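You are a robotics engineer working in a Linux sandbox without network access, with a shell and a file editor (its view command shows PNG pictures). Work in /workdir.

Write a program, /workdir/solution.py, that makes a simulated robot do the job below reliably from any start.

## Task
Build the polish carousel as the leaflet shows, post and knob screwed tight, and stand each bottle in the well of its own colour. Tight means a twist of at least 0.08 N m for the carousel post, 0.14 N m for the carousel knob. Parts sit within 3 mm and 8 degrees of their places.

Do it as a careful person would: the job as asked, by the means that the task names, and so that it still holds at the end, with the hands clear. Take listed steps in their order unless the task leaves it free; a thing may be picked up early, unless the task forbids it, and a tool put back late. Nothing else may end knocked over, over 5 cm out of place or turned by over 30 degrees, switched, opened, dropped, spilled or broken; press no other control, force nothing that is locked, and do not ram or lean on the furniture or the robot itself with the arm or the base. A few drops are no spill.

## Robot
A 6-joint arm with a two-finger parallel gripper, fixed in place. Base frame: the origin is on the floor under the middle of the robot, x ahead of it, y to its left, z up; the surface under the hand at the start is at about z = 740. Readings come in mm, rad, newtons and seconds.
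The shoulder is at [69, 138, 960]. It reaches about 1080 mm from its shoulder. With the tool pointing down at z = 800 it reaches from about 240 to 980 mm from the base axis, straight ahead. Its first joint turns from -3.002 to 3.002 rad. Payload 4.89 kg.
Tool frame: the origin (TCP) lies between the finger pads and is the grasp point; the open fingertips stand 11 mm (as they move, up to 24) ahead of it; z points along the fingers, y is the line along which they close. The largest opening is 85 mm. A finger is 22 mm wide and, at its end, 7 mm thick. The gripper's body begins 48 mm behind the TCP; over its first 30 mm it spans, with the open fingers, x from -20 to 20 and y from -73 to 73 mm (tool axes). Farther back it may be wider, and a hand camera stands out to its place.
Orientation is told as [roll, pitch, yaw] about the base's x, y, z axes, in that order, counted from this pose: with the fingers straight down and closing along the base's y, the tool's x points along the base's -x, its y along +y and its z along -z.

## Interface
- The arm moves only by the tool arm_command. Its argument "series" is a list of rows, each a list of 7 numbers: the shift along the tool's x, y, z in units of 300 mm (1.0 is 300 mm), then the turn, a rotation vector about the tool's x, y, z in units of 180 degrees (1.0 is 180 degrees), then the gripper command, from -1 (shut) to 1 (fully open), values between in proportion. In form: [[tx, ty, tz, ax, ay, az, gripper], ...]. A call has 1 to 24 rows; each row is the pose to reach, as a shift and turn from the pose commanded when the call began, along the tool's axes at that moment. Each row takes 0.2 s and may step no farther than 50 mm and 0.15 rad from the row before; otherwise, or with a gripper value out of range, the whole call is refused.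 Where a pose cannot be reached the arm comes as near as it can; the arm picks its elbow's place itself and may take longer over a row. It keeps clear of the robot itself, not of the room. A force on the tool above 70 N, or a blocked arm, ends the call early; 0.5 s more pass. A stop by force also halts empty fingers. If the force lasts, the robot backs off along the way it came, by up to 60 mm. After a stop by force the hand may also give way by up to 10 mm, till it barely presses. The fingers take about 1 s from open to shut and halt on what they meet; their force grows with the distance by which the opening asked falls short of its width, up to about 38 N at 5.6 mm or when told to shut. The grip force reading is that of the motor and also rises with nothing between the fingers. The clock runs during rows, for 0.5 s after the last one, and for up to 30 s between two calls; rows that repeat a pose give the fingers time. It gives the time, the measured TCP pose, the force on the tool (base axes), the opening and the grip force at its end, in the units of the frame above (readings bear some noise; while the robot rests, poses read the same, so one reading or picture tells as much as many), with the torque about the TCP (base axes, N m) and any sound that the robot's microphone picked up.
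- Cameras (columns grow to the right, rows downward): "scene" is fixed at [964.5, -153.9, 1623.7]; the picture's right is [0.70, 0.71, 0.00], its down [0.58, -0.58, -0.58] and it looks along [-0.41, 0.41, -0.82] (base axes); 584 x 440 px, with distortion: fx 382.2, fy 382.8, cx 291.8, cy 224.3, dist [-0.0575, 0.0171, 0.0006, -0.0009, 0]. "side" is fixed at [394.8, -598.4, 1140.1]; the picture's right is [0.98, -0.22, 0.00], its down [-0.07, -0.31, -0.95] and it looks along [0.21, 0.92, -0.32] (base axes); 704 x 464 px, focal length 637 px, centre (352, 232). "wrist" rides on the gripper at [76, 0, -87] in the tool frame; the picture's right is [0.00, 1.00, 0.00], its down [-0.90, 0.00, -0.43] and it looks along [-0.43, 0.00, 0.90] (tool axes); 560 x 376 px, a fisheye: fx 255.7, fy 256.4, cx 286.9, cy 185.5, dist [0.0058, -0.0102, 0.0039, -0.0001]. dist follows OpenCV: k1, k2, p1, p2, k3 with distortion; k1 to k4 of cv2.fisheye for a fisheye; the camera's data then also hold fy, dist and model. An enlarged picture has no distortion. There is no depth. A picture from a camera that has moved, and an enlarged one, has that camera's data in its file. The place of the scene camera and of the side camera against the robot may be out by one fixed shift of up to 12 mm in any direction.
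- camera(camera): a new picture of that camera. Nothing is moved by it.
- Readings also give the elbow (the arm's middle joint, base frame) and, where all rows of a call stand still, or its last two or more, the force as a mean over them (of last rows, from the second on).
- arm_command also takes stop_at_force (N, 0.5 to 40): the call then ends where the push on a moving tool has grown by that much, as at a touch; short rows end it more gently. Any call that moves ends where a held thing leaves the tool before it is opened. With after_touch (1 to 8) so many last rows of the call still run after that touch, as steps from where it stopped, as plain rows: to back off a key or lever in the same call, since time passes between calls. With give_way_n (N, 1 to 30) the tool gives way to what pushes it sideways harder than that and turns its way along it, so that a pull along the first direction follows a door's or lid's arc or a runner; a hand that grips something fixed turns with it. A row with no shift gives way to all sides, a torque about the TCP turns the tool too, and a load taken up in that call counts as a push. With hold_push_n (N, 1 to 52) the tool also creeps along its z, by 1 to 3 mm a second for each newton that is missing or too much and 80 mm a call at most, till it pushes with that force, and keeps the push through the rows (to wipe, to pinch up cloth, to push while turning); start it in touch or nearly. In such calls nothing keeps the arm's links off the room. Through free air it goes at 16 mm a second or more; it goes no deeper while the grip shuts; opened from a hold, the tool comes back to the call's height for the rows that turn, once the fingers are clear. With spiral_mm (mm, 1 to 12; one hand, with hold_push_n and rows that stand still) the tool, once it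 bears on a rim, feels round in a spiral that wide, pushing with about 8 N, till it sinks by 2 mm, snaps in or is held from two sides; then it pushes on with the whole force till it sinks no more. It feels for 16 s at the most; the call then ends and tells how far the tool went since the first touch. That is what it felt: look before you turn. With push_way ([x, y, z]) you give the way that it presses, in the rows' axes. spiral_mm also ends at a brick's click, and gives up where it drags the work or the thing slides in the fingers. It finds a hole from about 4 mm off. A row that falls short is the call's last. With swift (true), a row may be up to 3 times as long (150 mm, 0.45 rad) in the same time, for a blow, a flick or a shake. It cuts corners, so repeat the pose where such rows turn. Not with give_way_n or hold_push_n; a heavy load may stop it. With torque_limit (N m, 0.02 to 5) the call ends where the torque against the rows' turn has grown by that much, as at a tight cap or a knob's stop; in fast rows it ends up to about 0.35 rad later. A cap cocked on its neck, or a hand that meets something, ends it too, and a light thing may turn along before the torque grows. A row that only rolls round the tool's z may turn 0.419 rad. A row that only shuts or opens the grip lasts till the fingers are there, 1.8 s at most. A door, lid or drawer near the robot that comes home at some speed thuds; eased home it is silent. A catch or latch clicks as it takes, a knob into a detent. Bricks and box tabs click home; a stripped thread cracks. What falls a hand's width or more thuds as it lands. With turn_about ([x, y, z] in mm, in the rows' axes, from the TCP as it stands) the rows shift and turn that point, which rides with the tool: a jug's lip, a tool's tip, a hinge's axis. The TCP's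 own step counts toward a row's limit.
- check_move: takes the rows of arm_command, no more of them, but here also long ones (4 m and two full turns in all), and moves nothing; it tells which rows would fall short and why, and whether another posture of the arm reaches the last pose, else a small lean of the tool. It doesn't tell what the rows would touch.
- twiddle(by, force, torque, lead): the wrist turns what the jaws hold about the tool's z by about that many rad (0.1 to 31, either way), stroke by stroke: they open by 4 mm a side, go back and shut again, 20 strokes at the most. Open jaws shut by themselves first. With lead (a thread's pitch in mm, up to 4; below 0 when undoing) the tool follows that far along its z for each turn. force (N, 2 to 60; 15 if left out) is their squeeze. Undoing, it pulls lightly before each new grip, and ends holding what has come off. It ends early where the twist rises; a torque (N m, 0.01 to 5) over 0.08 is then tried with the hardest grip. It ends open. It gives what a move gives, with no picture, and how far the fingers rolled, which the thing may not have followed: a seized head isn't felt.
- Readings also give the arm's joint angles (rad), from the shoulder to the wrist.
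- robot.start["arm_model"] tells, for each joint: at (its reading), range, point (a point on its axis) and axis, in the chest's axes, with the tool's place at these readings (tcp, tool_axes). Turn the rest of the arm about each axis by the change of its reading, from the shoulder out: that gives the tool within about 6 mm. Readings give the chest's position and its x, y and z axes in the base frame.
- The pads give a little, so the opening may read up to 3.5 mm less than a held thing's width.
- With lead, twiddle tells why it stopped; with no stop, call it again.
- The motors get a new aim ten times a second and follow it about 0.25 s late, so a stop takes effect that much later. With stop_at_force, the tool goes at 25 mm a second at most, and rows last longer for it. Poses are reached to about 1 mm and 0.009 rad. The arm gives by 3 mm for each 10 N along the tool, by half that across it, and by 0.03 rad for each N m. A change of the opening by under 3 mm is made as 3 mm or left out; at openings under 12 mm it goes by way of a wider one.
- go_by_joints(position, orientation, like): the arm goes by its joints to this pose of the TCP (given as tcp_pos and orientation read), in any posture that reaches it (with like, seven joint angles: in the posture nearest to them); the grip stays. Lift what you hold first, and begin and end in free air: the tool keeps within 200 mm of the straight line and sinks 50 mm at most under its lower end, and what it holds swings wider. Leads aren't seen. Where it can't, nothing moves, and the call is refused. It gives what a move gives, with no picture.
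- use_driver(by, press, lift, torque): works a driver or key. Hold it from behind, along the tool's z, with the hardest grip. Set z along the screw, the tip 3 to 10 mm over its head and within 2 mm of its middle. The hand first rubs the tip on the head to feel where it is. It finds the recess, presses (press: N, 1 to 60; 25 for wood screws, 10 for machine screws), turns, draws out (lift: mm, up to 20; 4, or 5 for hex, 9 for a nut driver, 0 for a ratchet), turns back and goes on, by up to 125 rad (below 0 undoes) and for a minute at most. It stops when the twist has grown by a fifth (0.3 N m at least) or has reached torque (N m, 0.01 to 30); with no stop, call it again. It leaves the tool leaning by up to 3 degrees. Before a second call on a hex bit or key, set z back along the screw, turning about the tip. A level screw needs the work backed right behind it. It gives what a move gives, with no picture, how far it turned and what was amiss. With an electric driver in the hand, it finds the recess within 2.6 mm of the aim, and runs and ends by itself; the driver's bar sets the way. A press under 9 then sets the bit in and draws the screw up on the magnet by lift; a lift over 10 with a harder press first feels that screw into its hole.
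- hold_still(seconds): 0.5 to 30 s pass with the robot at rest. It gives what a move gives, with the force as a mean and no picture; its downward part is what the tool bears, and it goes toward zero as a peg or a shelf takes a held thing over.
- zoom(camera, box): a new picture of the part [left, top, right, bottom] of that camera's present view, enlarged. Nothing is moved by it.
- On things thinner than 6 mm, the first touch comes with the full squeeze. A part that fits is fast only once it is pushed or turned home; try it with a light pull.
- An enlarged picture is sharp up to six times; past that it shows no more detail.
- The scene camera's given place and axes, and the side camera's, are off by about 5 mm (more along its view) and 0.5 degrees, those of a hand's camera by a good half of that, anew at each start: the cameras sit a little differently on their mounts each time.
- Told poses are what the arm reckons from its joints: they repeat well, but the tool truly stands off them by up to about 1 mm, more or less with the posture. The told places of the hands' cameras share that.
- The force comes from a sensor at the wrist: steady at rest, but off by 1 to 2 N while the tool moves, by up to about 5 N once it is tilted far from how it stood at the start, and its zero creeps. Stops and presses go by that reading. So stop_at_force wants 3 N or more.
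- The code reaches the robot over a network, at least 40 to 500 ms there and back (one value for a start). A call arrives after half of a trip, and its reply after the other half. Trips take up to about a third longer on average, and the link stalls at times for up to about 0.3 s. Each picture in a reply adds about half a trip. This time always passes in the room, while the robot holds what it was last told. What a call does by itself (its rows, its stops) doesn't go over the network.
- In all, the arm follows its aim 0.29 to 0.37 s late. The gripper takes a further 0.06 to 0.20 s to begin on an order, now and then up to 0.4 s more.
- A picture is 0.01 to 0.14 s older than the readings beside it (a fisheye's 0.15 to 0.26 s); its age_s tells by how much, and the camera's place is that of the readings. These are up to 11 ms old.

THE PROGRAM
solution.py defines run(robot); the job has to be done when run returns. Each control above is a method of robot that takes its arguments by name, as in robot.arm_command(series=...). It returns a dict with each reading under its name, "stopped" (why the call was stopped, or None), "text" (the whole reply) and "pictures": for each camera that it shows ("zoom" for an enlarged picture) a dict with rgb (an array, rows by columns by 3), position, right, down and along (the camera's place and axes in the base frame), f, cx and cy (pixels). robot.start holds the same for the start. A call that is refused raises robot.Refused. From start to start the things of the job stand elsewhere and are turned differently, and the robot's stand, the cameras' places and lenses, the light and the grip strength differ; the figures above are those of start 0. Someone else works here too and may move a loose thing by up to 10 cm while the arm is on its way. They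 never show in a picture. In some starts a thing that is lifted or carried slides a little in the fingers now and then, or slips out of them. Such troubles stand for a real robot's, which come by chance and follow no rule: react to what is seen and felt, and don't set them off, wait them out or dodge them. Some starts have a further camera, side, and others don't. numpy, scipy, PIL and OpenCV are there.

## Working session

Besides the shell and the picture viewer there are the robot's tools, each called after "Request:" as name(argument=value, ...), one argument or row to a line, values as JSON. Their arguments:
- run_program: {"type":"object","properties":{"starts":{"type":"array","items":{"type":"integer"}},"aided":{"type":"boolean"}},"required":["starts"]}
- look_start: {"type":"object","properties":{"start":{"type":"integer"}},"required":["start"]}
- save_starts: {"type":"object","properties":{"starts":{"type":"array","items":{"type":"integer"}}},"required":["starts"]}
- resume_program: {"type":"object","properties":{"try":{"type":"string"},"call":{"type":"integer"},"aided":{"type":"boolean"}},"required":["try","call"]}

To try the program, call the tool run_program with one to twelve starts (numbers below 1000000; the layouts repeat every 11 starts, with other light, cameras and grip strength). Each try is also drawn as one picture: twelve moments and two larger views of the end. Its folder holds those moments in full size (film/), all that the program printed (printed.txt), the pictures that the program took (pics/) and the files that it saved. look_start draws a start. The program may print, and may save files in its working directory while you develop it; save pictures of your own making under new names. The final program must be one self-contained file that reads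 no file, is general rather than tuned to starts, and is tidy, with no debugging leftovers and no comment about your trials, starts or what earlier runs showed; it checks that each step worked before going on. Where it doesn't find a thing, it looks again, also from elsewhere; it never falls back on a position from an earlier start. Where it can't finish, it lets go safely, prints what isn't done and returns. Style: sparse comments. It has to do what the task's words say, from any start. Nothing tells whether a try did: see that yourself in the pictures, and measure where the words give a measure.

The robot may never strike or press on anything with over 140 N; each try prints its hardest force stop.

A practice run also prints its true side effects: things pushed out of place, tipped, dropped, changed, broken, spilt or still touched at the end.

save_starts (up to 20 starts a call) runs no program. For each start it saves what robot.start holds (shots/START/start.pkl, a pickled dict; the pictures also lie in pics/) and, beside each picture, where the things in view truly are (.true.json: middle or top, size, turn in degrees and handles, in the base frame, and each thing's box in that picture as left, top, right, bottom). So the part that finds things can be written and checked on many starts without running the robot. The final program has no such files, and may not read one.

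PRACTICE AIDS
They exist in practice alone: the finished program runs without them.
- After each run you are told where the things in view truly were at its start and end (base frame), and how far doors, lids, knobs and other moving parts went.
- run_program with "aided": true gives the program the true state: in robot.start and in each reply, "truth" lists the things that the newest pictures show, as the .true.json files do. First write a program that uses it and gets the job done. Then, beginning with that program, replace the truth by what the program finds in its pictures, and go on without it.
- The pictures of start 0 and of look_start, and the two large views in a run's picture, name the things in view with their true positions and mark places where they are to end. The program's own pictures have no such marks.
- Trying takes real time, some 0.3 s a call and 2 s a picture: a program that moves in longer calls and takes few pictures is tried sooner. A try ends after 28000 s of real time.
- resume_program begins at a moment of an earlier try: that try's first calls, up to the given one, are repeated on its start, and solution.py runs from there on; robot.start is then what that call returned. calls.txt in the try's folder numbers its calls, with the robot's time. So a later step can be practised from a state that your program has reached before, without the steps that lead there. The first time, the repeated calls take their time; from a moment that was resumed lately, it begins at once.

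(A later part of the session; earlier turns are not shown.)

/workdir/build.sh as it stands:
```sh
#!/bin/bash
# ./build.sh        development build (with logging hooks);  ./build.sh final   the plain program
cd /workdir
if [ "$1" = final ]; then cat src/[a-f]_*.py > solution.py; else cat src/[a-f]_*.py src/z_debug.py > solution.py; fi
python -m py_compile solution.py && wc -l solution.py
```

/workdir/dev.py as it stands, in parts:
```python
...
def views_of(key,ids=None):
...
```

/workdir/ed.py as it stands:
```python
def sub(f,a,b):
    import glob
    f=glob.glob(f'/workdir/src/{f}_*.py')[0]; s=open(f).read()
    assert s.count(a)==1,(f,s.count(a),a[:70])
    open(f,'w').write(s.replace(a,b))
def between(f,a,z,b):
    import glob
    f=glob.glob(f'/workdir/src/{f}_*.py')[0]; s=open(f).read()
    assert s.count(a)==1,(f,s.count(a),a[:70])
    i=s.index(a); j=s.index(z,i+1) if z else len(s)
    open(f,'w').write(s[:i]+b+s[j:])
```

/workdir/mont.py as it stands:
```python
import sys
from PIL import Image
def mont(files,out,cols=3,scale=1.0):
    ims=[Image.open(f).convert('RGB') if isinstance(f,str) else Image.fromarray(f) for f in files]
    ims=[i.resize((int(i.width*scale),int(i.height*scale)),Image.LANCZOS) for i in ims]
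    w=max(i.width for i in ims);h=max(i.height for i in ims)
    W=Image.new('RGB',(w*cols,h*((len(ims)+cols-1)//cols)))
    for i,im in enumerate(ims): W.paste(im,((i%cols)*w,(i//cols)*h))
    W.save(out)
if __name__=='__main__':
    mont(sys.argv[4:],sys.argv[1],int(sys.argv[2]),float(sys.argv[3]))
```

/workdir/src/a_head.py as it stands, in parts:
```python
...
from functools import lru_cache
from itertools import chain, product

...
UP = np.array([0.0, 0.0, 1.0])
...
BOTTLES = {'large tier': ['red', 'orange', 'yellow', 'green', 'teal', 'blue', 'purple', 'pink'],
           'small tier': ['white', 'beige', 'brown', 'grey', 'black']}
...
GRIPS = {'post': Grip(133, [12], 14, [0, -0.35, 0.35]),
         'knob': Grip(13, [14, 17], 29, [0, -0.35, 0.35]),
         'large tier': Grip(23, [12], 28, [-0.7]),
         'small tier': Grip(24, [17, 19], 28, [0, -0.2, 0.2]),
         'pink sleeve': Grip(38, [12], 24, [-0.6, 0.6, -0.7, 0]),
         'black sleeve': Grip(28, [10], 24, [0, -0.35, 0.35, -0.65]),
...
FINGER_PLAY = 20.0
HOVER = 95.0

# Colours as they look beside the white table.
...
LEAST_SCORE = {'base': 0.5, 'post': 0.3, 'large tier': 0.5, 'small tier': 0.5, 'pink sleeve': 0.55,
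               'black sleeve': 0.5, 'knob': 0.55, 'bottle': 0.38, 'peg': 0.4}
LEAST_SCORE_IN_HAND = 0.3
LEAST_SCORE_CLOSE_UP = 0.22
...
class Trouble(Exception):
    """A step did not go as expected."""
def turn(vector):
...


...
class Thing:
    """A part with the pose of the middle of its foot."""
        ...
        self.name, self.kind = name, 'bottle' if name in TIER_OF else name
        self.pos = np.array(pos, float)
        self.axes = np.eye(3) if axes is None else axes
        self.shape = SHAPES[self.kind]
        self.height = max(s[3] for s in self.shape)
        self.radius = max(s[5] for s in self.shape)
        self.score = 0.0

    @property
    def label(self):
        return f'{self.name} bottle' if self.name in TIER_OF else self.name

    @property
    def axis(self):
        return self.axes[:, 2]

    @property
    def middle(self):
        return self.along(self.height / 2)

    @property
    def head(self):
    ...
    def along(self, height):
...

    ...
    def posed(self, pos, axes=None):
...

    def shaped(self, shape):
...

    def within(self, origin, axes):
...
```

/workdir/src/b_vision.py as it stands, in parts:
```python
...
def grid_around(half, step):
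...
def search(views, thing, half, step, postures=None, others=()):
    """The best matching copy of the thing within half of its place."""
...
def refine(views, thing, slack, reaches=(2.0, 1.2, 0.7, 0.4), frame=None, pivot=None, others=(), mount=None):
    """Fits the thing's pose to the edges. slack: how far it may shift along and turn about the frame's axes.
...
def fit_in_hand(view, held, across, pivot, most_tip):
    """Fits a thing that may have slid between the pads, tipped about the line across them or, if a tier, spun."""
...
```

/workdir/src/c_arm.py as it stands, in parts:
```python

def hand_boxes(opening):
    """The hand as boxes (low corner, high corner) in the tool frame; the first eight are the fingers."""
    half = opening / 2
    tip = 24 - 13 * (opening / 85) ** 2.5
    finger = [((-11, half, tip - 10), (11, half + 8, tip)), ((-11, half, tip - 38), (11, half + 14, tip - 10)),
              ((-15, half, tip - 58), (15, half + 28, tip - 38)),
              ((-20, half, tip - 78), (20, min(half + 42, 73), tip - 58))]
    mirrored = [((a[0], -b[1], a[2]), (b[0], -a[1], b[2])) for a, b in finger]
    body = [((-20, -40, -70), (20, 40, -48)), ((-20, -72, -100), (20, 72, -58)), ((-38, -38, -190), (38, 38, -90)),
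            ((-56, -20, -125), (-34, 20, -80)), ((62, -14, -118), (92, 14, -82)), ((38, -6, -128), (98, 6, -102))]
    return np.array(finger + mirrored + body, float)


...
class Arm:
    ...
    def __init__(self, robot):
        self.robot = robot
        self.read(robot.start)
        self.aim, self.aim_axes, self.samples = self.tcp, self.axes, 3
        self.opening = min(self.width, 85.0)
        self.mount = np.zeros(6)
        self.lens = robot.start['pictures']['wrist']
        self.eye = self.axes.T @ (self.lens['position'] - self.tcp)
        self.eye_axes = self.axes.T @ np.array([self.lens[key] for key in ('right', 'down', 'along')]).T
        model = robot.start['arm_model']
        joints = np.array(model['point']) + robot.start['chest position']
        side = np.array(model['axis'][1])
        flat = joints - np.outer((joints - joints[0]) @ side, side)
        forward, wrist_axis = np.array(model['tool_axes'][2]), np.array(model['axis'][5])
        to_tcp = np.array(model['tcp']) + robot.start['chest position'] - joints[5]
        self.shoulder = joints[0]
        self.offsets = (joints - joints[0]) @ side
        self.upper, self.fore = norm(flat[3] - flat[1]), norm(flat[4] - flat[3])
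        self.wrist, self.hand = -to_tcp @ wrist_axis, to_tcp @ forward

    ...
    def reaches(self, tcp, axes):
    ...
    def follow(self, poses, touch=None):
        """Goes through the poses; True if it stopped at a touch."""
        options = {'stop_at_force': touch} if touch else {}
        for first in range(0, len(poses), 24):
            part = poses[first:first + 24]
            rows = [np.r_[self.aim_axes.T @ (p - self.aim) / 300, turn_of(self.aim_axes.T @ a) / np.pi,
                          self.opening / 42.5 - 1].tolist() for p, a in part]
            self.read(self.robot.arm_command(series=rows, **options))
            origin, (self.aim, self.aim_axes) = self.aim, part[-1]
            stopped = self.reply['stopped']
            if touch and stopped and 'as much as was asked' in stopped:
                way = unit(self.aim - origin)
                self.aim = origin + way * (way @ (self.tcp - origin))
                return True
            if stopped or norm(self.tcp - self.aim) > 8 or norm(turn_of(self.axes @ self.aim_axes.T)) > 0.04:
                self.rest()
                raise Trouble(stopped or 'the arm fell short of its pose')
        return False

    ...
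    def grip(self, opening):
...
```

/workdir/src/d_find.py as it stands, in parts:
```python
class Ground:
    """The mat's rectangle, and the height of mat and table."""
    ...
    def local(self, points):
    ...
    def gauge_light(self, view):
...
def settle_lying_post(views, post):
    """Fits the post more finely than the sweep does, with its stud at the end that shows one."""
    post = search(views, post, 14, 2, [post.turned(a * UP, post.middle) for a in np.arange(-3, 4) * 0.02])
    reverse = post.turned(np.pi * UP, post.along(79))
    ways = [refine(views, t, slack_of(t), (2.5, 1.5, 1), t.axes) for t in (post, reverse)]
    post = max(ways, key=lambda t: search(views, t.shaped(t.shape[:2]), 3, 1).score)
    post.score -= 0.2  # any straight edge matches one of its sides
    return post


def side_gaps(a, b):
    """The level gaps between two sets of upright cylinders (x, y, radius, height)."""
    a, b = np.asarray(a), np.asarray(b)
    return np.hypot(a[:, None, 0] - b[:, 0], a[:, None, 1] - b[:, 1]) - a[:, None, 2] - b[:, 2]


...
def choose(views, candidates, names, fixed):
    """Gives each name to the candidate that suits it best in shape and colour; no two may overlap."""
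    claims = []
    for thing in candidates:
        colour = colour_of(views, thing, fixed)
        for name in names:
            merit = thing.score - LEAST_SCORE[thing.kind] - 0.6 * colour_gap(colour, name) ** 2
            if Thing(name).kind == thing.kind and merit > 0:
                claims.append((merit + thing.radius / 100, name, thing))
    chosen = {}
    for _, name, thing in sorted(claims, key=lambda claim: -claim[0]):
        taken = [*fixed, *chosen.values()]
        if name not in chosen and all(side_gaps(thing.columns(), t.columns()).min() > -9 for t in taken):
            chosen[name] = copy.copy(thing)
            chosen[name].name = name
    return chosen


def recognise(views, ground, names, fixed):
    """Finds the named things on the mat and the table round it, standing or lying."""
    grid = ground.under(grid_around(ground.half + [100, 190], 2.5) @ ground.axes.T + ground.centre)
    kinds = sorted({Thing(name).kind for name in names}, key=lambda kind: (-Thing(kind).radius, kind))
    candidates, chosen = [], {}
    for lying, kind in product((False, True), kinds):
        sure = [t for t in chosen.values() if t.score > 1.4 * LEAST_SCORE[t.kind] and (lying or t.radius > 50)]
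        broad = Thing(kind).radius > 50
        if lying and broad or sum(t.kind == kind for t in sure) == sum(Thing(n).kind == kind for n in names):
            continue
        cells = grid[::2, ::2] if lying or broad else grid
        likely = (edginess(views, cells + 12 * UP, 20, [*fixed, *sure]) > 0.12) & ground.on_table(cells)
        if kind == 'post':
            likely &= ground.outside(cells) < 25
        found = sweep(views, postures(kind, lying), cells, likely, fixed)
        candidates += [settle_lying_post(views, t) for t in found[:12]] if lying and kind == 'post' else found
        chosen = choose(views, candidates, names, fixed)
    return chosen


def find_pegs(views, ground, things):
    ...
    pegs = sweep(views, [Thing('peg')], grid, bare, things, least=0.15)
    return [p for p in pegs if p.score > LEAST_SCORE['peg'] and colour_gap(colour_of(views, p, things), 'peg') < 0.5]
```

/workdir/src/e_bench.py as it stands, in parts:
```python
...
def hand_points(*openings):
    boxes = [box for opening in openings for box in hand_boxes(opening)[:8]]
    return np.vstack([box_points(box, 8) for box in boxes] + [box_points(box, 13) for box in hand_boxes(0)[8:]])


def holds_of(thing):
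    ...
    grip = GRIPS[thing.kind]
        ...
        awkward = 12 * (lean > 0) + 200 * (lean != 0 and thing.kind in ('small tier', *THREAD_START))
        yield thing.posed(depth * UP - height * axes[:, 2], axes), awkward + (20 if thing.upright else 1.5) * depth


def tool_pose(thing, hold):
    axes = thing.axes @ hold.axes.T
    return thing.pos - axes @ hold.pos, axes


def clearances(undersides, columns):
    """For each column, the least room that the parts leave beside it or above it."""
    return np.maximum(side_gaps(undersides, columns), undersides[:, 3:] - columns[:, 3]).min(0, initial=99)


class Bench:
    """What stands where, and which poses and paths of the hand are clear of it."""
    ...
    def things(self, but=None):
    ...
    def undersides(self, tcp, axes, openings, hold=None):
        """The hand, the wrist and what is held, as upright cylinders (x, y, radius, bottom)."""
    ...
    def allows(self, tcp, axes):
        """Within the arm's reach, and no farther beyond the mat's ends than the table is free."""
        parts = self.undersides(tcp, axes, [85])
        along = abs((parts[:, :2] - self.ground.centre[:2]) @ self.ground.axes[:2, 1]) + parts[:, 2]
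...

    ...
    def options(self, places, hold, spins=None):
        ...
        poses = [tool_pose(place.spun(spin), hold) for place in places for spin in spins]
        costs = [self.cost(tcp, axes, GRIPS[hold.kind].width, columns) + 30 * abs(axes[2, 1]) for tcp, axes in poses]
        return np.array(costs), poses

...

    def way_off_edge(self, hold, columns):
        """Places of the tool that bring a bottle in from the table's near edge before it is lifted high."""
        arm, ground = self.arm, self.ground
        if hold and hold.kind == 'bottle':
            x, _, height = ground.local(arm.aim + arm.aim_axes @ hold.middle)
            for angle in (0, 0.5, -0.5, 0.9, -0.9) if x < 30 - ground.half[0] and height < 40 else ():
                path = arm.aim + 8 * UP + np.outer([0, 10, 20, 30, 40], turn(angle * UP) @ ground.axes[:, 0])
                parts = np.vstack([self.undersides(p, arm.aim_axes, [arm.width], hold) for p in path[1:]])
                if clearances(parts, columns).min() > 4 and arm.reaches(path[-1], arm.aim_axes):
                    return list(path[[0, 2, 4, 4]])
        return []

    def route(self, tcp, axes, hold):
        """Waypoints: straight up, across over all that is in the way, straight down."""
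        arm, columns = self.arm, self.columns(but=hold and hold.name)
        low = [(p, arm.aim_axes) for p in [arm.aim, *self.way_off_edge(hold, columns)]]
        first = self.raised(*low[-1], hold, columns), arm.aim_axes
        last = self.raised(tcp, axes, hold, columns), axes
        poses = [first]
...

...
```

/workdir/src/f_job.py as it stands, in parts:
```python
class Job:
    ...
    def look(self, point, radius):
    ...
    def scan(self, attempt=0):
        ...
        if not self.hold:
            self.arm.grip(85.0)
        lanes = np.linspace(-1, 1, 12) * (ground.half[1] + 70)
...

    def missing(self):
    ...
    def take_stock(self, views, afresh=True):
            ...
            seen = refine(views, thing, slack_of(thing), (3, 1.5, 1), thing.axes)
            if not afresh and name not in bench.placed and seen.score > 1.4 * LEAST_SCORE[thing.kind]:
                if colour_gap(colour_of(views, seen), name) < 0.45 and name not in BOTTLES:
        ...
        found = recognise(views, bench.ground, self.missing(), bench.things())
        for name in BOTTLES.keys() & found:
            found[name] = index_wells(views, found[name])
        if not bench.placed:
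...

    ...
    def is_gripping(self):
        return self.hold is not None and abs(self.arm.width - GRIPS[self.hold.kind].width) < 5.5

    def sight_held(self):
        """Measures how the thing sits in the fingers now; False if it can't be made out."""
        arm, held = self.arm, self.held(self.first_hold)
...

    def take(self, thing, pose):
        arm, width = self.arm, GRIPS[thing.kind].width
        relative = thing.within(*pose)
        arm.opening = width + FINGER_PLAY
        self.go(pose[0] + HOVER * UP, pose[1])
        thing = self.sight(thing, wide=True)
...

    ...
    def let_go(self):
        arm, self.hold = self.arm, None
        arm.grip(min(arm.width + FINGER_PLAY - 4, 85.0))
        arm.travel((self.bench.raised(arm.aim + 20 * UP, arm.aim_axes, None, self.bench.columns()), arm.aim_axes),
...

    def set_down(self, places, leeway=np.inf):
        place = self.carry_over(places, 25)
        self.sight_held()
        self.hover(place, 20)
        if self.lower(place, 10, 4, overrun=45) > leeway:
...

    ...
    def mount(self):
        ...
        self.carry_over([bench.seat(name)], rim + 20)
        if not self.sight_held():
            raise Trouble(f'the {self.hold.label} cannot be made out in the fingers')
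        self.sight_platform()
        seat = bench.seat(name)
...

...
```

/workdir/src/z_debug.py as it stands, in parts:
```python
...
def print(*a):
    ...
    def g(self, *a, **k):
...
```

View /workdir/pics/v.png

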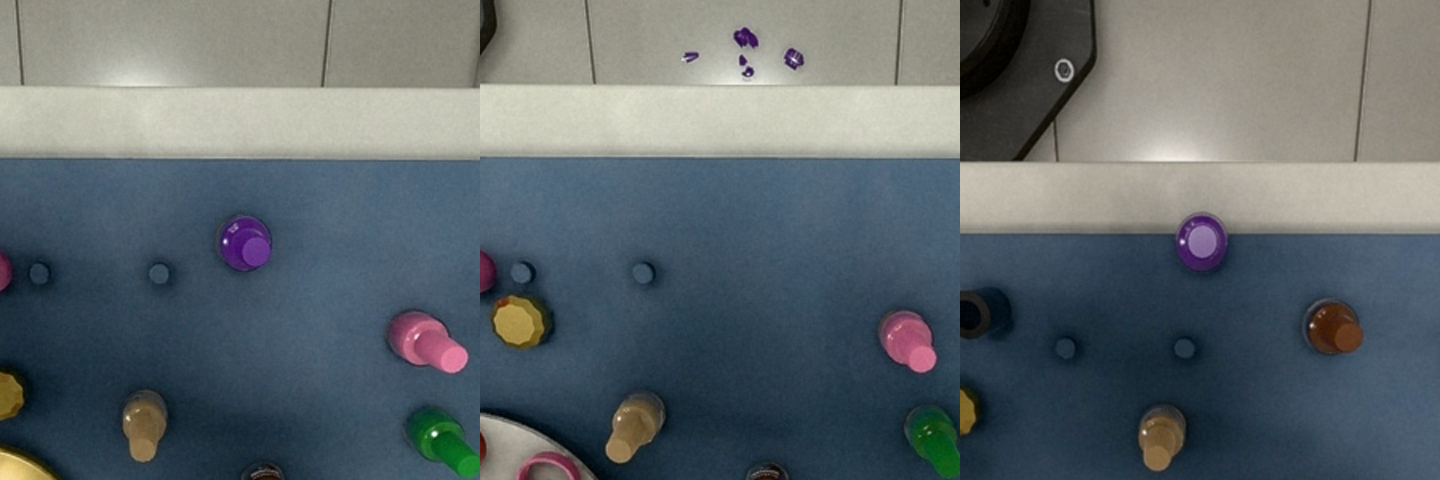

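```bash
cd /workdir && python - <<'E'
from ed import *
# edge
between('e',"    def way_off_edge","    def route",'''    def way_off_edge(self, hold, columns):
        """Places of the tool that bring a bottle in from the table's near edge before it is lifted high."""
        arm, ground, paths = self.arm, self.ground, [[]]
        if hold and hold.kind == 'bottle':
            x, _, height = ground.local(arm.aim + arm.aim_axes @ hold.middle)
            lacking = EDGE_MARGIN - ground.half[0] - x
            for angle in (0, 0.3, -0.3, 0.6, -0.6, 0.9, -0.9) if lacking > 15 and height < 40 else ():
                way = ground.axes @ [1, np.tan(angle), 0]
                path = arm.aim + 8 * UP + np.outer(np.arange(0, lacking + 4, 8), way)
                paths.append(list(takewhile(lambda p: self.passes(p, hold, columns), path)))
        path = max(paths, key=len)
        return [path[0], path[-1], path[-1]] if len(path) > 2 else []

    def passes(self, tcp, hold, columns):
        parts = self.undersides(tcp, self.arm.aim_axes, [self.arm.width], hold)
        return clearances(parts, columns).min() > 4 and self.arm.reaches(tcp, self.arm.aim_axes)

''')
sub('a',"from itertools import chain, product","from itertools import chain, product, takewhile")
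sub('a',"HOVER = 95.0\n","WIDEST = 85.0\nHOVER = 95.0\nEDGE_MARGIN = 95.0\n")
# end grip
sub('c','''def hand_boxes(opening):''','''def finger_tip(opening):
    return 24 - 13 * (opening / WIDEST) ** 2.5


def hand_boxes(opening):''')
sub('c',"""    half = opening / 2
    tip = 24 - 13 * (opening / 85) ** 2.5
""","""    half, tip = opening / 2, finger_tip(opening)
""")
sub('c',"min(self.width, 85.0)","min(self.width, WIDEST)")
sub('c',"self.opening / 42.5 - 1]","2 * min(self.opening / WIDEST, 1) - 1]")
sub('c',"self.opening = min(self.width, WIDEST)","self.opening = self.width")
sub('e',"hand_boxes(opening)[:8]]","hand_boxes(min(opening, WIDEST))[:8]]")
sub('e',"""(20 if thing.upright else 1.5) * depth
""","""(20 if thing.upright else 1.5) * depth
    if not thing.upright and thing.height < WIDEST - 12:
        for side, past_axis in product((-1, 1), (9, 6, 3)):
            axes, depth = turn([side * np.pi / 2, 0, 0]), finger_tip(thing.height) - past_axis
            yield thing.posed(depth * UP - thing.height / 2 * axes[:, 2], axes), 120 - 5 * past_axis


def is_endwise(hold):
    return abs(hold.axis[1]) > 0.9


def width_of(hold):
    return hold.height if is_endwise(hold) else GRIPS[hold.kind].width
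""")
sub('e',"GRIPS[hold.kind].width, columns)","width_of(hold), columns)")
sub('e',"self.undersides(tcp, axes, [85])","self.undersides(tcp, axes, [WIDEST])")
sub('f',"self.arm.width - GRIPS[self.hold.kind].width)","self.arm.width - width_of(self.hold))")
sub('f',"""        arm, width = self.arm, GRIPS[thing.kind].width
        relative = thing.within(*pose)
        arm.opening = width + FINGER_PLAY
""","""        arm, relative = self.arm, thing.within(*pose)
        arm.opening = width_of(relative) + FINGER_PLAY
""")
sub('f',"arm.grip(min(arm.width + FINGER_PLAY - 4, 85.0))","arm.grip(arm.width + FINGER_PLAY - 4)")
between('f','''        """Measures how the thing sits in the fingers now; False''',"    def take(self",'''        """Measures how the thing sits in the fingers now, as far as it can be made out."""
        arm, held = self.arm, self.held(self.first_hold)
        if not self.is_gripping():
            raise Trouble(f'the {held.label} is not in the fingers')
        if is_endwise(self.hold):
            return
        across, pivot = arm.axes[:, 1], arm.tcp + 14 * arm.axes[:, 2]
        view = self.look([held.pos, held.along(held.height)], held.radius + 12)
        seen = fit_in_hand(view, held, across, pivot, 0.36)
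        if seen.score < 0.45:
            swung = fit_in_hand(self.look(pivot, held.height), held, across, pivot, 1.6)
            seen = swung if swung.score > max(seen.score + 0.1, 0.45) else seen
        if seen.score > LEAST_SCORE_IN_HAND:
            self.hold = seen.within(arm.tcp, arm.axes)

''')
sub('f',"""        if not self.sight_held():
            raise Trouble(f'the {self.hold.label} cannot be made out in the fingers')
""","""        self.sight_held()
""")
# thresholds for lying things
sub('a',"LEAST_SCORE_IN_HAND = 0.3","LEAST_SCORE_LYING = {**LEAST_SCORE, 'post': 0.56, 'bottle': 0.32}\nLEAST_SCORE_IN_HAND = 0.3")
sub('a',"""    @property
    def yaw(self):""","""    @property
    def least_score(self):
        return (LEAST_SCORE if self.upright else LEAST_SCORE_LYING)[self.kind]

    @property
    def yaw(self):""")
sub('d',"thing.score - LEAST_SCORE[thing.kind] -","thing.score - thing.least_score -")
sub('d',"1.4 * LEAST_SCORE[t.kind]","1.4 * t.least_score")
sub('d',"p.score > LEAST_SCORE['peg']","p.score > p.least_score")
sub('f',"1.4 * LEAST_SCORE[thing.kind]","1.4 * thing.least_score")
between('d',"    post = max(ways, key","def side_gaps",'''    return max(ways, key=lambda t: search(views, t.shaped(t.shape[:2]), 3, 1).score)


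def leaning_post(views, peg):
    """The best fit for a post that has dropped back askew onto the peg."""
    posts = [Thing('post', peg.pos, turn(tilt)) for tilt in grid_around(0.31, 0.03).reshape(-1, 3)]
    return refine(views, search(views, peg, 0, 2.5, posts), [2, 2, 2, 0.05, 0.05, 0], (3, 2, 1.5, 1))


''')
sub('f',"""        for name in BOTTLES.keys() & found:
""","""        if 'post' in self.missing() and 'post' not in found:
            leaning = [leaning_post(views, peg) for peg in bench.pegs]
            found.update(choose(views, leaning, ['post'], [*bench.things(), *found.values()]))
        for name in BOTTLES.keys() & found:
""")
E
sed -i 's/grip(85.0)/grip(WIDEST)/' src/f_job.py; grep -n "85" src/[c-f]*.py | cut -c1-120
cat > t14.py <<'E'
from dev import *
for key,n,p in (('025_start71',23,(328,257,745)),('025_start71',35,(328,257,745)),('021_start42',23,(429,204,745)),('021_start42',37,(429,204,745))):
    V=list(views_of(key,range(n,n+12)).values()); g=Ground(V,745); t0=time.time()
    for v in V: g.gauge_light(v)
    C=[leaning_post(V,Thing('peg',np.array(p)+[0,dy,0])) for dy in (0,100,150,200)]
    print([(round(float(c.score),2),c.axis[:2].round(2)) for c in C],list(choose(V,C,['post'],[])),round(time.time()-t0))
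E
python t14.py
```

```text
src/c_arm.py:77:        return spare > 6 and abs(roll) < 2.85
src/d_find.py:15:                bright = shown & (tone[..., 0] >= np.percentile(tone[..., 0][shown], 85))
src/d_find.py:76:                                   np.linspace(0.25, 0.85, 1 + int(20 * norm(toward[:2]) ** 2)))
src/e_bench.py:17:        leans = [sign * lean for sign in (-1, 1) for lean in (0.75, 0.95, 1.25, 1.57, 1.85, 2.1)]
[(0.48, array([0.16, 0.09])), (0.22, array([-0.08, -0.11])), (0.14, array([-0.06,  0.08])), (0.14, array([-0.06,  0.1 ]))] ['post'] 11
[(0.54, array([0.16, 0.1 ])), (0.3, array([-0.06,  0.14])), (0.1, array([-0.03, -0.04])), (0.11, array([-0.03, -0.08]))] ['post'] 9
[(0.62, array([0.09, 0.17])), (0.13, array([-0.06,  0.  ])), (0.12, array([-0.06, -0.29])), (0.17, array([-0.04, -0.27]))] ['post'] 11
[(0.64, array([0.09, 0.17])), (0.12, array([-0.05, -0.  ])), (0.11, array([-0.21,  0.12])), (0.17, array([-0.03, -0.27]))] ['post'] 9
```

```bash
cd /workdir && sed -i 's/path = arm.aim + 8 \* UP + np.outer/path = arm.aim + 11 * UP + np.outer/' src/e_bench.py && ./build.sh; cat src/y_drop.txt >> solution.py; sed -i 's/^_LIMIT = 22/_LIMIT = 7/' solution.py src/y_drop.txt
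```

```text
1591 solution.py
```

Request:
run_program(
  starts=[67,68,71,74,75,76,77],
)

```text
start 67: the program ran to its end; ended at 1628 s after 653 calls; force stops 0; side effects: none; picture: runs/026_start67/film.png
truly, at the start (base frame, mm): red lacquer middle [394.0, 369.0, 780.0], turned -70.0 degrees; orange lacquer middle [586.0, 640.0, 780.0], turned -62.0 degrees; yellow lacquer middle [587.0, 880.0, 774.0], turned 118.0 degrees; green lacquer middle [434.0, 733.0, 780.0], turned 68.0 degrees; teal lacquer middle [365.0, 772.0, 780.0], turned -13.0 degrees; blue lacquer middle [469.0, 876.0, 754.0], turned 0.0 degrees; purple lacquer middle [322.0, 606.0, 780.0], turned -109.0 degrees; pink lacquer middle [374.0, 712.0, 780.0], turned -154.0 degrees; large tier middle [512.0, 178.0, 761.0], turned -90.0 degrees; white lacquer middle [548.0, 796.0, 780.0], turned -118.0 degrees; beige lacquer middle [425.0, 551.0, 780.0], turned -42.0 degrees; brown lacquer middle [474.0, 630.0, 780.0], turned -84.0 degrees; grey lacquer middle [345.0, 881.0, 774.0], turned -4.0 degrees; black lacquer middle [572.0, 548.0, 780.0], turned -91.0 degrees; small tier middle [321.0, 175.0, 761.0], turned -162.0 degrees; pink sleeve middle [339.0, 461.0, 772.0], turned -179.0 degrees
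truly, at the end (base frame, mm): red lacquer middle [438.0, 443.0, 807.0], turned -62.0 degrees; orange lacquer middle [458.0, 388.0, 807.0], turned -35.0 degrees; yellow lacquer middle [512.0, 362.0, 807.0], turned 161.0 degrees; green lacquer middle [568.0, 382.0, 807.0], turned 26.0 degrees; teal lacquer middle [593.0, 437.0, 807.0], turned -44.0 degrees; blue lacquer middle [572.0, 493.0, 807.0], turned -49.0 degrees; purple lacquer middle [518.0, 518.0, 807.0], turned -111.0 degrees; pink lacquer middle [462.0, 498.0, 807.0], turned -5.0 degrees; large tier middle [515.0, 440.0, 783.0], turned -92.0 degrees; white lacquer middle [476.0, 442.0, 889.0], turned -178.0 degrees; beige lacquer middle [501.0, 404.0, 889.0], turned -57.0 degrees; brown lacquer middle [545.0, 416.0, 889.0], turned -155.0 degrees; grey lacquer middle [548.0, 462.0, 889.0], turned 175.0 degrees; black lacquer middle [504.0, 479.0, 889.0], turned 158.0 degrees; small tier middle [515.0, 440.0, 865.0], turned -93.0 degrees; pink sleeve middle [515.0, 440.0, 824.0], turned 178.0 degrees
1617: the carousel is built, post and knob are tight, and all bottles stand in their wells

start 68: the program ran to its end; ended at 2193 s after 855 calls; force stops 0; side effects: none; picture: runs/026_start68/film.png
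truly, at the start (base frame, mm): red lacquer middle [547.0, 377.0, 780.0], turned -115.0 degrees; orange lacquer middle [687.0, 580.0, 774.0], turned -160.0 degrees; yellow lacquer middle [442.0, 654.0, 774.0], turned 14.0 degrees; green lacquer middle [521.0, 683.0, 774.0], turned -152.0 degrees; teal lacquer middle [598.0, 647.0, 774.0], turned -76.0 degrees; blue lacquer middle [387.0, 646.0, 774.0], turned -120.0 degrees; purple lacquer middle [335.0, 369.0, 780.0], turned 68.0 degrees; pink lacquer middle [553.0, 517.0, 780.0], turned -50.0 degrees; large tier middle [562.0, -22.0, 761.0], turned -90.0 degrees; white lacquer middle [600.0, 572.0, 780.0], turned 3.0 degrees; beige lacquer middle [438.0, 346.0, 780.0], turned -122.0 degrees; brown lacquer middle [377.0, 441.0, 780.0], turned -70.0 degrees; grey lacquer middle [392.0, 529.0, 780.0], turned 174.0 degrees; black lacquer middle [601.0, 382.0, 780.0], turned -157.0 degrees; small tier middle [363.0, -67.0, 761.0], turned 167.0 degrees; pink sleeve middle [456.0, 161.0, 772.0], turned 167.0 degrees
truly, at the end (base frame, mm): red lacquer middle [488.0, 240.0, 807.0], turned -123.0 degrees; orange lacquer middle [510.0, 185.0, 807.0], turned -82.0 degrees; yellow lacquer middle [566.0, 162.0, 807.0], turned -78.0 degrees; green lacquer middle [621.0, 185.0, 807.0], turned -106.0 degrees; teal lacquer middle [642.0, 240.0, 807.0], turned -86.0 degrees; blue lacquer middle [620.0, 296.0, 807.0], turned -73.0 degrees; purple lacquer middle [565.0, 318.0, 807.0], turned -70.0 degrees; pink lacquer middle [510.0, 295.0, 807.0], turned -137.0 degrees; large tier middle [565.0, 240.0, 783.0], turned -90.0 degrees; white lacquer middle [526.0, 241.0, 889.0], turned -37.0 degrees; beige lacquer middle [552.0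, 203.0, 889.0], turned -83.0 degrees; brown lacquer middle [597.0, 216.0, 889.0], turned -115.0 degrees; grey lacquer middle [598.0, 263.0, 889.0], turned -16.0 degrees; black lacquer middle [553.0, 278.0, 889.0], turned 85.0 degrees; small tier middle [565.0, 240.0, 865.0], turned -91.0 degrees; pink sleeve middle [565.0, 240.0, 824.0], turned 138.0 degrees
1136: the green bottle is not where it was
1240: the green bottle is not where it was
2181: the carousel is built, post and knob are tight, and all bottles stand in their wells

start 71: the program ran to its end; ended at 2366 s after 946 calls; force stops 0; side effects: none; picture: runs/026_start71/film.png
truly, at the start (base frame, mm): red lacquer middle [497.0, 477.0, 780.0], turned -115.0 degrees; orange lacquer middle [575.0, 543.0, 780.0], turned -78.0 degrees; yellow lacquer middle [486.0, 609.0, 780.0], turned 6.0 degrees; green lacquer middle [327.0, 647.0, 780.0], turned 40.0 degrees; teal lacquer middle [362.0, 757.0, 774.0], turned -66.0 degrees; blue lacquer middle [373.0, 699.0, 780.0], turned 108.0 degrees; purple lacquer middle [419.0, 543.0, 780.0], turned -93.0 degrees; pink lacquer middle [440.0, 753.0, 774.0], turned 179.0 degrees; large tier middle [512.0, 78.0, 761.0], turned -90.0 degrees; white lacquer middle [574.0, 776.0, 774.0], turned -34.0 degrees; beige lacquer middle [388.0, 495.0, 780.0], turned 25.0 degrees; brown lacquer middle [497.0, 543.0, 780.0], turned -91.0 degrees; grey lacquer middle [516.0, 682.0, 780.0], turned 115.0 degrees; black lacquer middle [566.0, 479.0, 780.0], turned -81.0 degrees; small tier middle [314.0, 60.0, 761.0], turned 58.0 degrees; pink sleeve middle [330.0, 358.0, 772.0], turned 26.0 degrees
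truly, at the end (base frame, mm): red lacquer middle [437.0, 341.0, 807.0], turned -116.0 degrees; orange lacquer middle [459.0, 286.0, 807.0], turned -62.0 degrees; yellow lacquer middle [512.0, 262.0, 807.0], turned 6.0 degrees; green lacquer middle [569.0, 283.0, 807.0], turned -9.0 degrees; teal lacquer middle [594.0, 338.0, 807.0], turned -104.0 degrees; blue lacquer middle [572.0, 394.0, 807.0], turned 58.0 degrees; purple lacquer middle [518.0, 417.0, 807.0], turned -96.0 degrees; pink lacquer middle [461.0, 397.0, 807.0], turned 139.0 degrees; large tier middle [515.0, 340.0, 783.0], turned -92.0 degrees; white lacquer middle [762.0, 884.0, 755.0], turned -126.0 degrees; beige lacquer middle [502.0, 303.0, 889.0], turned 109.0 degrees; brown lacquer middle [547.0, 315.0, 889.0], turned -171.0 degrees; grey lacquer middle [548.0, 362.0, 889.0], turned 83.0 degrees; black lacquer middle [504.0, 378.0, 889.0], turned -11.0 degrees; small tier middle [515.0, 340.0, 865.0], turned -91.0 degrees; pink sleeve middle [515.0, 340.0, 824.0], turned -21.0 degrees
547: stopped in row 4: the held thing left the tool; the commanded pose is now the measured one
1380: stopped in row 5: the held thing left the tool; the commanded pose is now the measured one
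1818: the white bottle is not to be seen
1966: the white bottle is not where it was
2120: the white bottle is not where it was
2231: the white bottle is not to be seen
DEV STOP

start 74: the program ran to its end; ended at 1560 s after 592 calls; force stops 0; side effects: none; picture: runs/026_start74/film.png
truly, at the start (base frame, mm): red lacquer middle [537.0, 477.0, 780.0], turned 29.0 degrees; orange lacquer middle [768.0, 583.0, 774.0], turned -115.0 degrees; yellow lacquer middle [519.0, 614.0, 780.0], turned -47.0 degrees; green lacquer middle [404.0, 615.0, 780.0], turned 32.0 degrees; teal lacquer middle [461.0, 708.0, 780.0], turned 152.0 degrees; blue lacquer middle [627.0, 743.0, 774.0], turned 37.0 degrees; purple lacquer middle [394.0, 516.0, 780.0], turned -168.0 degrees; pink lacquer middle [475.0, 787.0, 774.0], turned 171.0 degrees; large tier middle [562.0, 78.0, 761.0], turned -90.0 degrees; white lacquer middle [601.0, 616.0, 780.0], turned 97.0 degrees; beige lacquer middle [449.0, 418.0, 780.0], turned -98.0 degrees; brown lacquer middle [347.0, 351.0, 780.0], turned 82.0 degrees; grey lacquer middle [550.0, 762.0, 774.0], turned -11.0 degrees; black lacquer middle [625.0, 477.0, 780.0], turned -67.0 degrees; small tier middle [373.0, 118.0, 761.0], turned 7.0 degrees; pink sleeve middle [390.0, 390.0, 772.0], turned -90.0 degrees
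truly, at the end (base frame, mm): red lacquer middle [487.0, 340.0, 807.0], turned 38.0 degrees; orange lacquer middle [510.0, 286.0, 807.0], turned -83.0 degrees; yellow lacquer middle [565.0, 262.0, 807.0], turned -47.0 degrees; green lacquer middle [620.0, 283.0, 807.0], turned -8.0 degrees; teal lacquer middle [644.0, 339.0, 807.0], turned 152.0 degrees; blue lacquer middle [621.0, 395.0, 807.0], turned -67.0 degrees; purple lacquer middle [566.0, 418.0, 807.0], turned -168.0 degrees; pink lacquer middle [511.0, 396.0, 807.0], turned 131.0 degrees; large tier middle [565.0, 340.0, 783.0], turned -91.0 degrees; white lacquer middle [526.0, 340.0, 889.0], turned 69.0 degrees; beige lacquer middle [553.0, 302.0, 889.0], turned -57.0 degrees; brown lacquer middle [598.0, 317.0, 889.0], turned 27.0 degrees; grey lacquer middle [598.0, 365.0, 889.0], turned 59.0 degrees; black lacquer middle [553.0, 378.0, 889.0], turned -167.0 degrees; small tier middle [565.0, 340.0, 865.0], turned -90.0 degrees; pink sleeve middle [565.0, 341.0, 824.0], turned -22.0 degrees
662: the pink sleeve is not where it was
1548: the carousel is built, post and knob are tight, and all bottles stand in their wells

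start 75: the program ran to its end; ended at 2662 s after 977 calls; force stops 0; side effects: none; picture: runs/026_start75/film.png
truly, at the start (base frame, mm): red lacquer middle [587.0, 443.0, 780.0], turned -74.0 degrees; orange lacquer middle [711.0, 478.0, 780.0], turned 109.0 degrees; yellow lacquer middle [465.0, 545.0, 780.0], turned -174.0 degrees; green lacquer middle [642.0, 561.0, 780.0], turned 89.0 degrees; teal lacquer middle [562.0, 647.0, 780.0], turned -38.0 degrees; blue lacquer middle [621.0, 700.0, 774.0], turned -97.0 degrees; purple lacquer middle [487.0, 480.0, 780.0], turned 153.0 degrees; pink lacquer middle [414.0, 713.0, 774.0], turned 44.0 degrees; large tier middle [612.0, 28.0, 761.0], turned -90.0 degrees; white lacquer middle [538.0, 715.0, 774.0], turned -74.0 degrees; beige lacquer middle [552.0, 390.0, 780.0], turned 11.0 degrees; brown lacquer middle [398.0, 358.0, 780.0], turned -22.0 degrees; grey lacquer middle [660.0, 611.0, 780.0], turned -157.0 degrees; black lacquer middle [644.0, 398.0, 780.0], turned -88.0 degrees; small tier middle [418.0, -9.0, 761.0], turned 101.0 degrees; pink sleeve middle [444.0, 240.0, 772.0], turned -179.0 degrees
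truly, at the end (base frame, mm): red lacquer middle [537.0, 289.0, 807.0], turned -65.0 degrees; orange lacquer middle [561.0, 235.0, 807.0], turned 45.0 degrees; yellow lacquer middle [616.0, 212.0, 807.0], turned 176.0 degrees; green lacquer middle [671.0, 235.0, 807.0], turned 51.0 degrees; teal lacquer middle [694.0, 291.0, 807.0], turned -49.0 degrees; blue lacquer middle [670.0, 346.0, 807.0], turned -58.0 degrees; purple lacquer middle [614.0, 369.0, 807.0], turned 95.0 degrees; pink lacquer middle [559.0, 345.0, 807.0], turned 68.0 degrees; large tier middle [615.0, 290.0, 783.0], turned -89.0 degrees; white lacquer middle [576.0, 291.0, 889.0], turned -51.0 degrees; beige lacquer middle [603.0, 253.0, 889.0], turned 166.0 degrees; brown lacquer middle [648.0, 267.0, 889.0], turned -63.0 degrees; grey lacquer middle [648.0, 314.0, 889.0], turned 23.0 degrees; black lacquer middle [603.0, 328.0, 889.0], turned -143.0 degrees; small tier middle [615.0, 290.0, 865.0], turned -90.0 degrees; pink sleeve middle [615.0, 290.0, 824.0], turned 159.0 degrees
374: stopped in row 4: the held thing left the tool; the commanded pose is now the measured one
1288: the hand met something on its way to the orange bottle
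2162: stopped in row 4: the held thing left the tool; the commanded pose is now the measured one
2651: the carousel is built, post and knob are tight, and all bottles stand in their wells

start 76: the program ran to its end; ended at 1922 s after 771 calls; force stops 0; side effects: none; picture: runs/026_start76/film.png
truly, at the start (base frame, mm): red lacquer middle [717.0, 484.0, 780.0], turned -5.0 degrees; orange lacquer middle [794.0, 537.0, 780.0], turned 20.0 degrees; yellow lacquer middle [565.0, 629.0, 780.0], turned 37.0 degrees; green lacquer middle [589.0, 750.0, 774.0], turned 133.0 degrees; teal lacquer middle [756.0, 685.0, 780.0], turned 160.0 degrees; blue lacquer middle [733.0, 757.0, 774.0], turned 9.0 degrees; purple lacquer middle [484.0, 461.0, 780.0], turned -158.0 degrees; pink lacquer middle [687.0, 622.0, 780.0], turned 170.0 degrees; large tier middle [712.0, 78.0, 761.0], turned -90.0 degrees; white lacquer middle [788.0, 615.0, 780.0], turned 19.0 degrees; beige lacquer middle [653.0, 471.0, 780.0], turned -70.0 degrees; brown lacquer middle [554.0, 542.0, 780.0], turned -151.0 degrees; grey lacquer middle [501.0, 699.0, 780.0], turned -136.0 degrees; black lacquer middle [775.0, 477.0, 780.0], turned -67.0 degrees; small tier middle [519.0, 62.0, 761.0], turned -151.0 degrees; pink sleeve middle [533.0, 490.0, 772.0], turned -147.0 degrees
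truly, at the end (base frame, mm): red lacquer middle [637.0, 339.0, 807.0], turned 63.0 degrees; orange lacquer middle [660.0, 284.0, 807.0], turned -20.0 degrees; yellow lacquer middle [716.0, 262.0, 807.0], turned -43.0 degrees; green lacquer middle [771.0, 286.0, 807.0], turned 142.0 degrees; teal lacquer middle [794.0, 341.0, 807.0], turned 134.0 degrees; blue lacquer middle [770.0, 396.0, 807.0], turned -91.0 degrees; purple lacquer middle [715.0, 418.0, 807.0], turned 99.0 degrees; pink lacquer middle [660.0, 395.0, 807.0], turned 141.0 degrees; large tier middle [715.0, 340.0, 783.0], turned -90.0 degrees; white lacquer middle [676.0, 339.0, 889.0], turned -33.0 degrees; beige lacquer middle [704.0, 302.0, 889.0], turned 19.0 degrees; brown lacquer middle [748.0, 316.0, 889.0], turned -42.0 degrees; grey lacquer middle [746.0, 364.0, 889.0], turned 33.0 degrees; black lacquer middle [702.0, 377.0, 889.0], turned 13.0 degrees; small tier middle [715.0, 340.0, 865.0], turned -89.0 degrees; pink sleeve middle [715.0, 340.0, 824.0], turned -166.0 degrees
1030: the teal bottle is not where it was
1158: the teal bottle is not where it was
1910: the carousel is built, post and knob are tight, and all bottles stand in their wells

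start 77: the program ran to its end; ended at 2636 s after 998 calls; force stops 0; side effects: none; picture: runs/026_start77/film.png
truly, at the start (base frame, mm): red lacquer middle [527.0, 160.0, 780.0], turned -127.0 degrees; orange lacquer middle [768.0, 116.0, 780.0], turned -93.0 degrees; yellow lacquer middle [499.0, 692.0, 774.0], turned -91.0 degrees; green lacquer middle [550.0, 652.0, 755.0], turned 150.0 degrees; teal lacquer middle [597.0, 695.0, 774.0], turned 25.0 degrees; blue lacquer middle [737.0, 678.0, 754.0], turned 1.0 degrees; purple lacquer middle [496.0, 432.0, 780.0], turned 66.0 degrees; pink lacquer middle [481.0, 530.0, 780.0], turned 136.0 degrees; large tier middle [662.0, -22.0, 761.0], turned -90.0 degrees; white lacquer middle [677.0, 604.0, 780.0], turned -97.0 degrees; beige lacquer middle [536.0, 254.0, 780.0], turned 100.0 degrees; brown lacquer middle [647.0, 443.0, 780.0], turned -91.0 degrees; grey lacquer middle [712.0, 511.0, 780.0], turned -11.0 degrees; black lacquer middle [668.0, 396.0, 780.0], turned -7.0 degrees; small tier middle [476.0, 29.0, 761.0], turned 96.0 degrees; pink sleeve middle [496.0, 322.0, 772.0], turned 77.0 degrees
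truly, at the end (base frame, mm): red lacquer middle [588.0, 240.0, 807.0], turned -167.0 degrees; orange lacquer middle [610.0, 186.0, 807.0], turned -15.0 degrees; yellow lacquer middle [665.0, 162.0, 807.0], turned -150.0 degrees; green lacquer middle [720.0, 184.0, 807.0], turned -159.0 degrees; teal lacquer middle [744.0, 239.0, 807.0], turned -45.0 degrees; blue lacquer middle [721.0, 295.0, 807.0], turned 84.0 degrees; purple lacquer middle [666.0, 318.0, 807.0], turned 77.0 degrees; pink lacquer middle [611.0, 296.0, 807.0], turned 19.0 degrees; large tier middle [665.0, 240.0, 783.0], turned -91.0 degrees; white lacquer middle [626.0, 240.0, 889.0], turned -37.0 degrees; beige lacquer middle [653.0, 201.0, 889.0], turned 24.0 degrees; brown lacquer middle [698.0, 217.0, 889.0], turned -175.0 degrees; grey lacquer middle [697.0, 263.0, 889.0], turned 125.0 degrees; black lacquer middle [654.0, 278.0, 889.0], turned 166.0 degrees; small tier middle [665.0, 240.0, 865.0], turned -91.0 degrees; pink sleeve middle [665.0, 240.0, 824.0], turned 126.0 degrees
1100: the blue bottle is not where it was
1330: stopped in row 7: the held thing left the tool; the commanded pose is now the measured one
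1988: stopped in row 2: the held thing left the tool; the commanded pose is now the measured one
2079: stopped in row 5: the held thing left the tool; the commanded pose is now the measured one
2625: the carousel is built, post and knob are tight, and all bottles stand in their wells
```

```bash
cd /workdir && ./build.sh final && wc -l solution.py && awk 'length>120' solution.py | wc -l && grep -n "open(\|pickle\|DEV\|truth\|import " solution.py; python -m pyflakes solution.py 2>&1 | head
```

```text
1518 solution.py
1518 solution.py
0
2:import copy
3:from collections import namedtuple
4:from functools import lru_cache
5:from itertools import chain, product, takewhile
7:import cv2
8:import numpy as np
9:from scipy.optimize import linear_sum_assignment
10:from scipy.spatial.transform import Rotation
python3.13: No module named pyflakes
```

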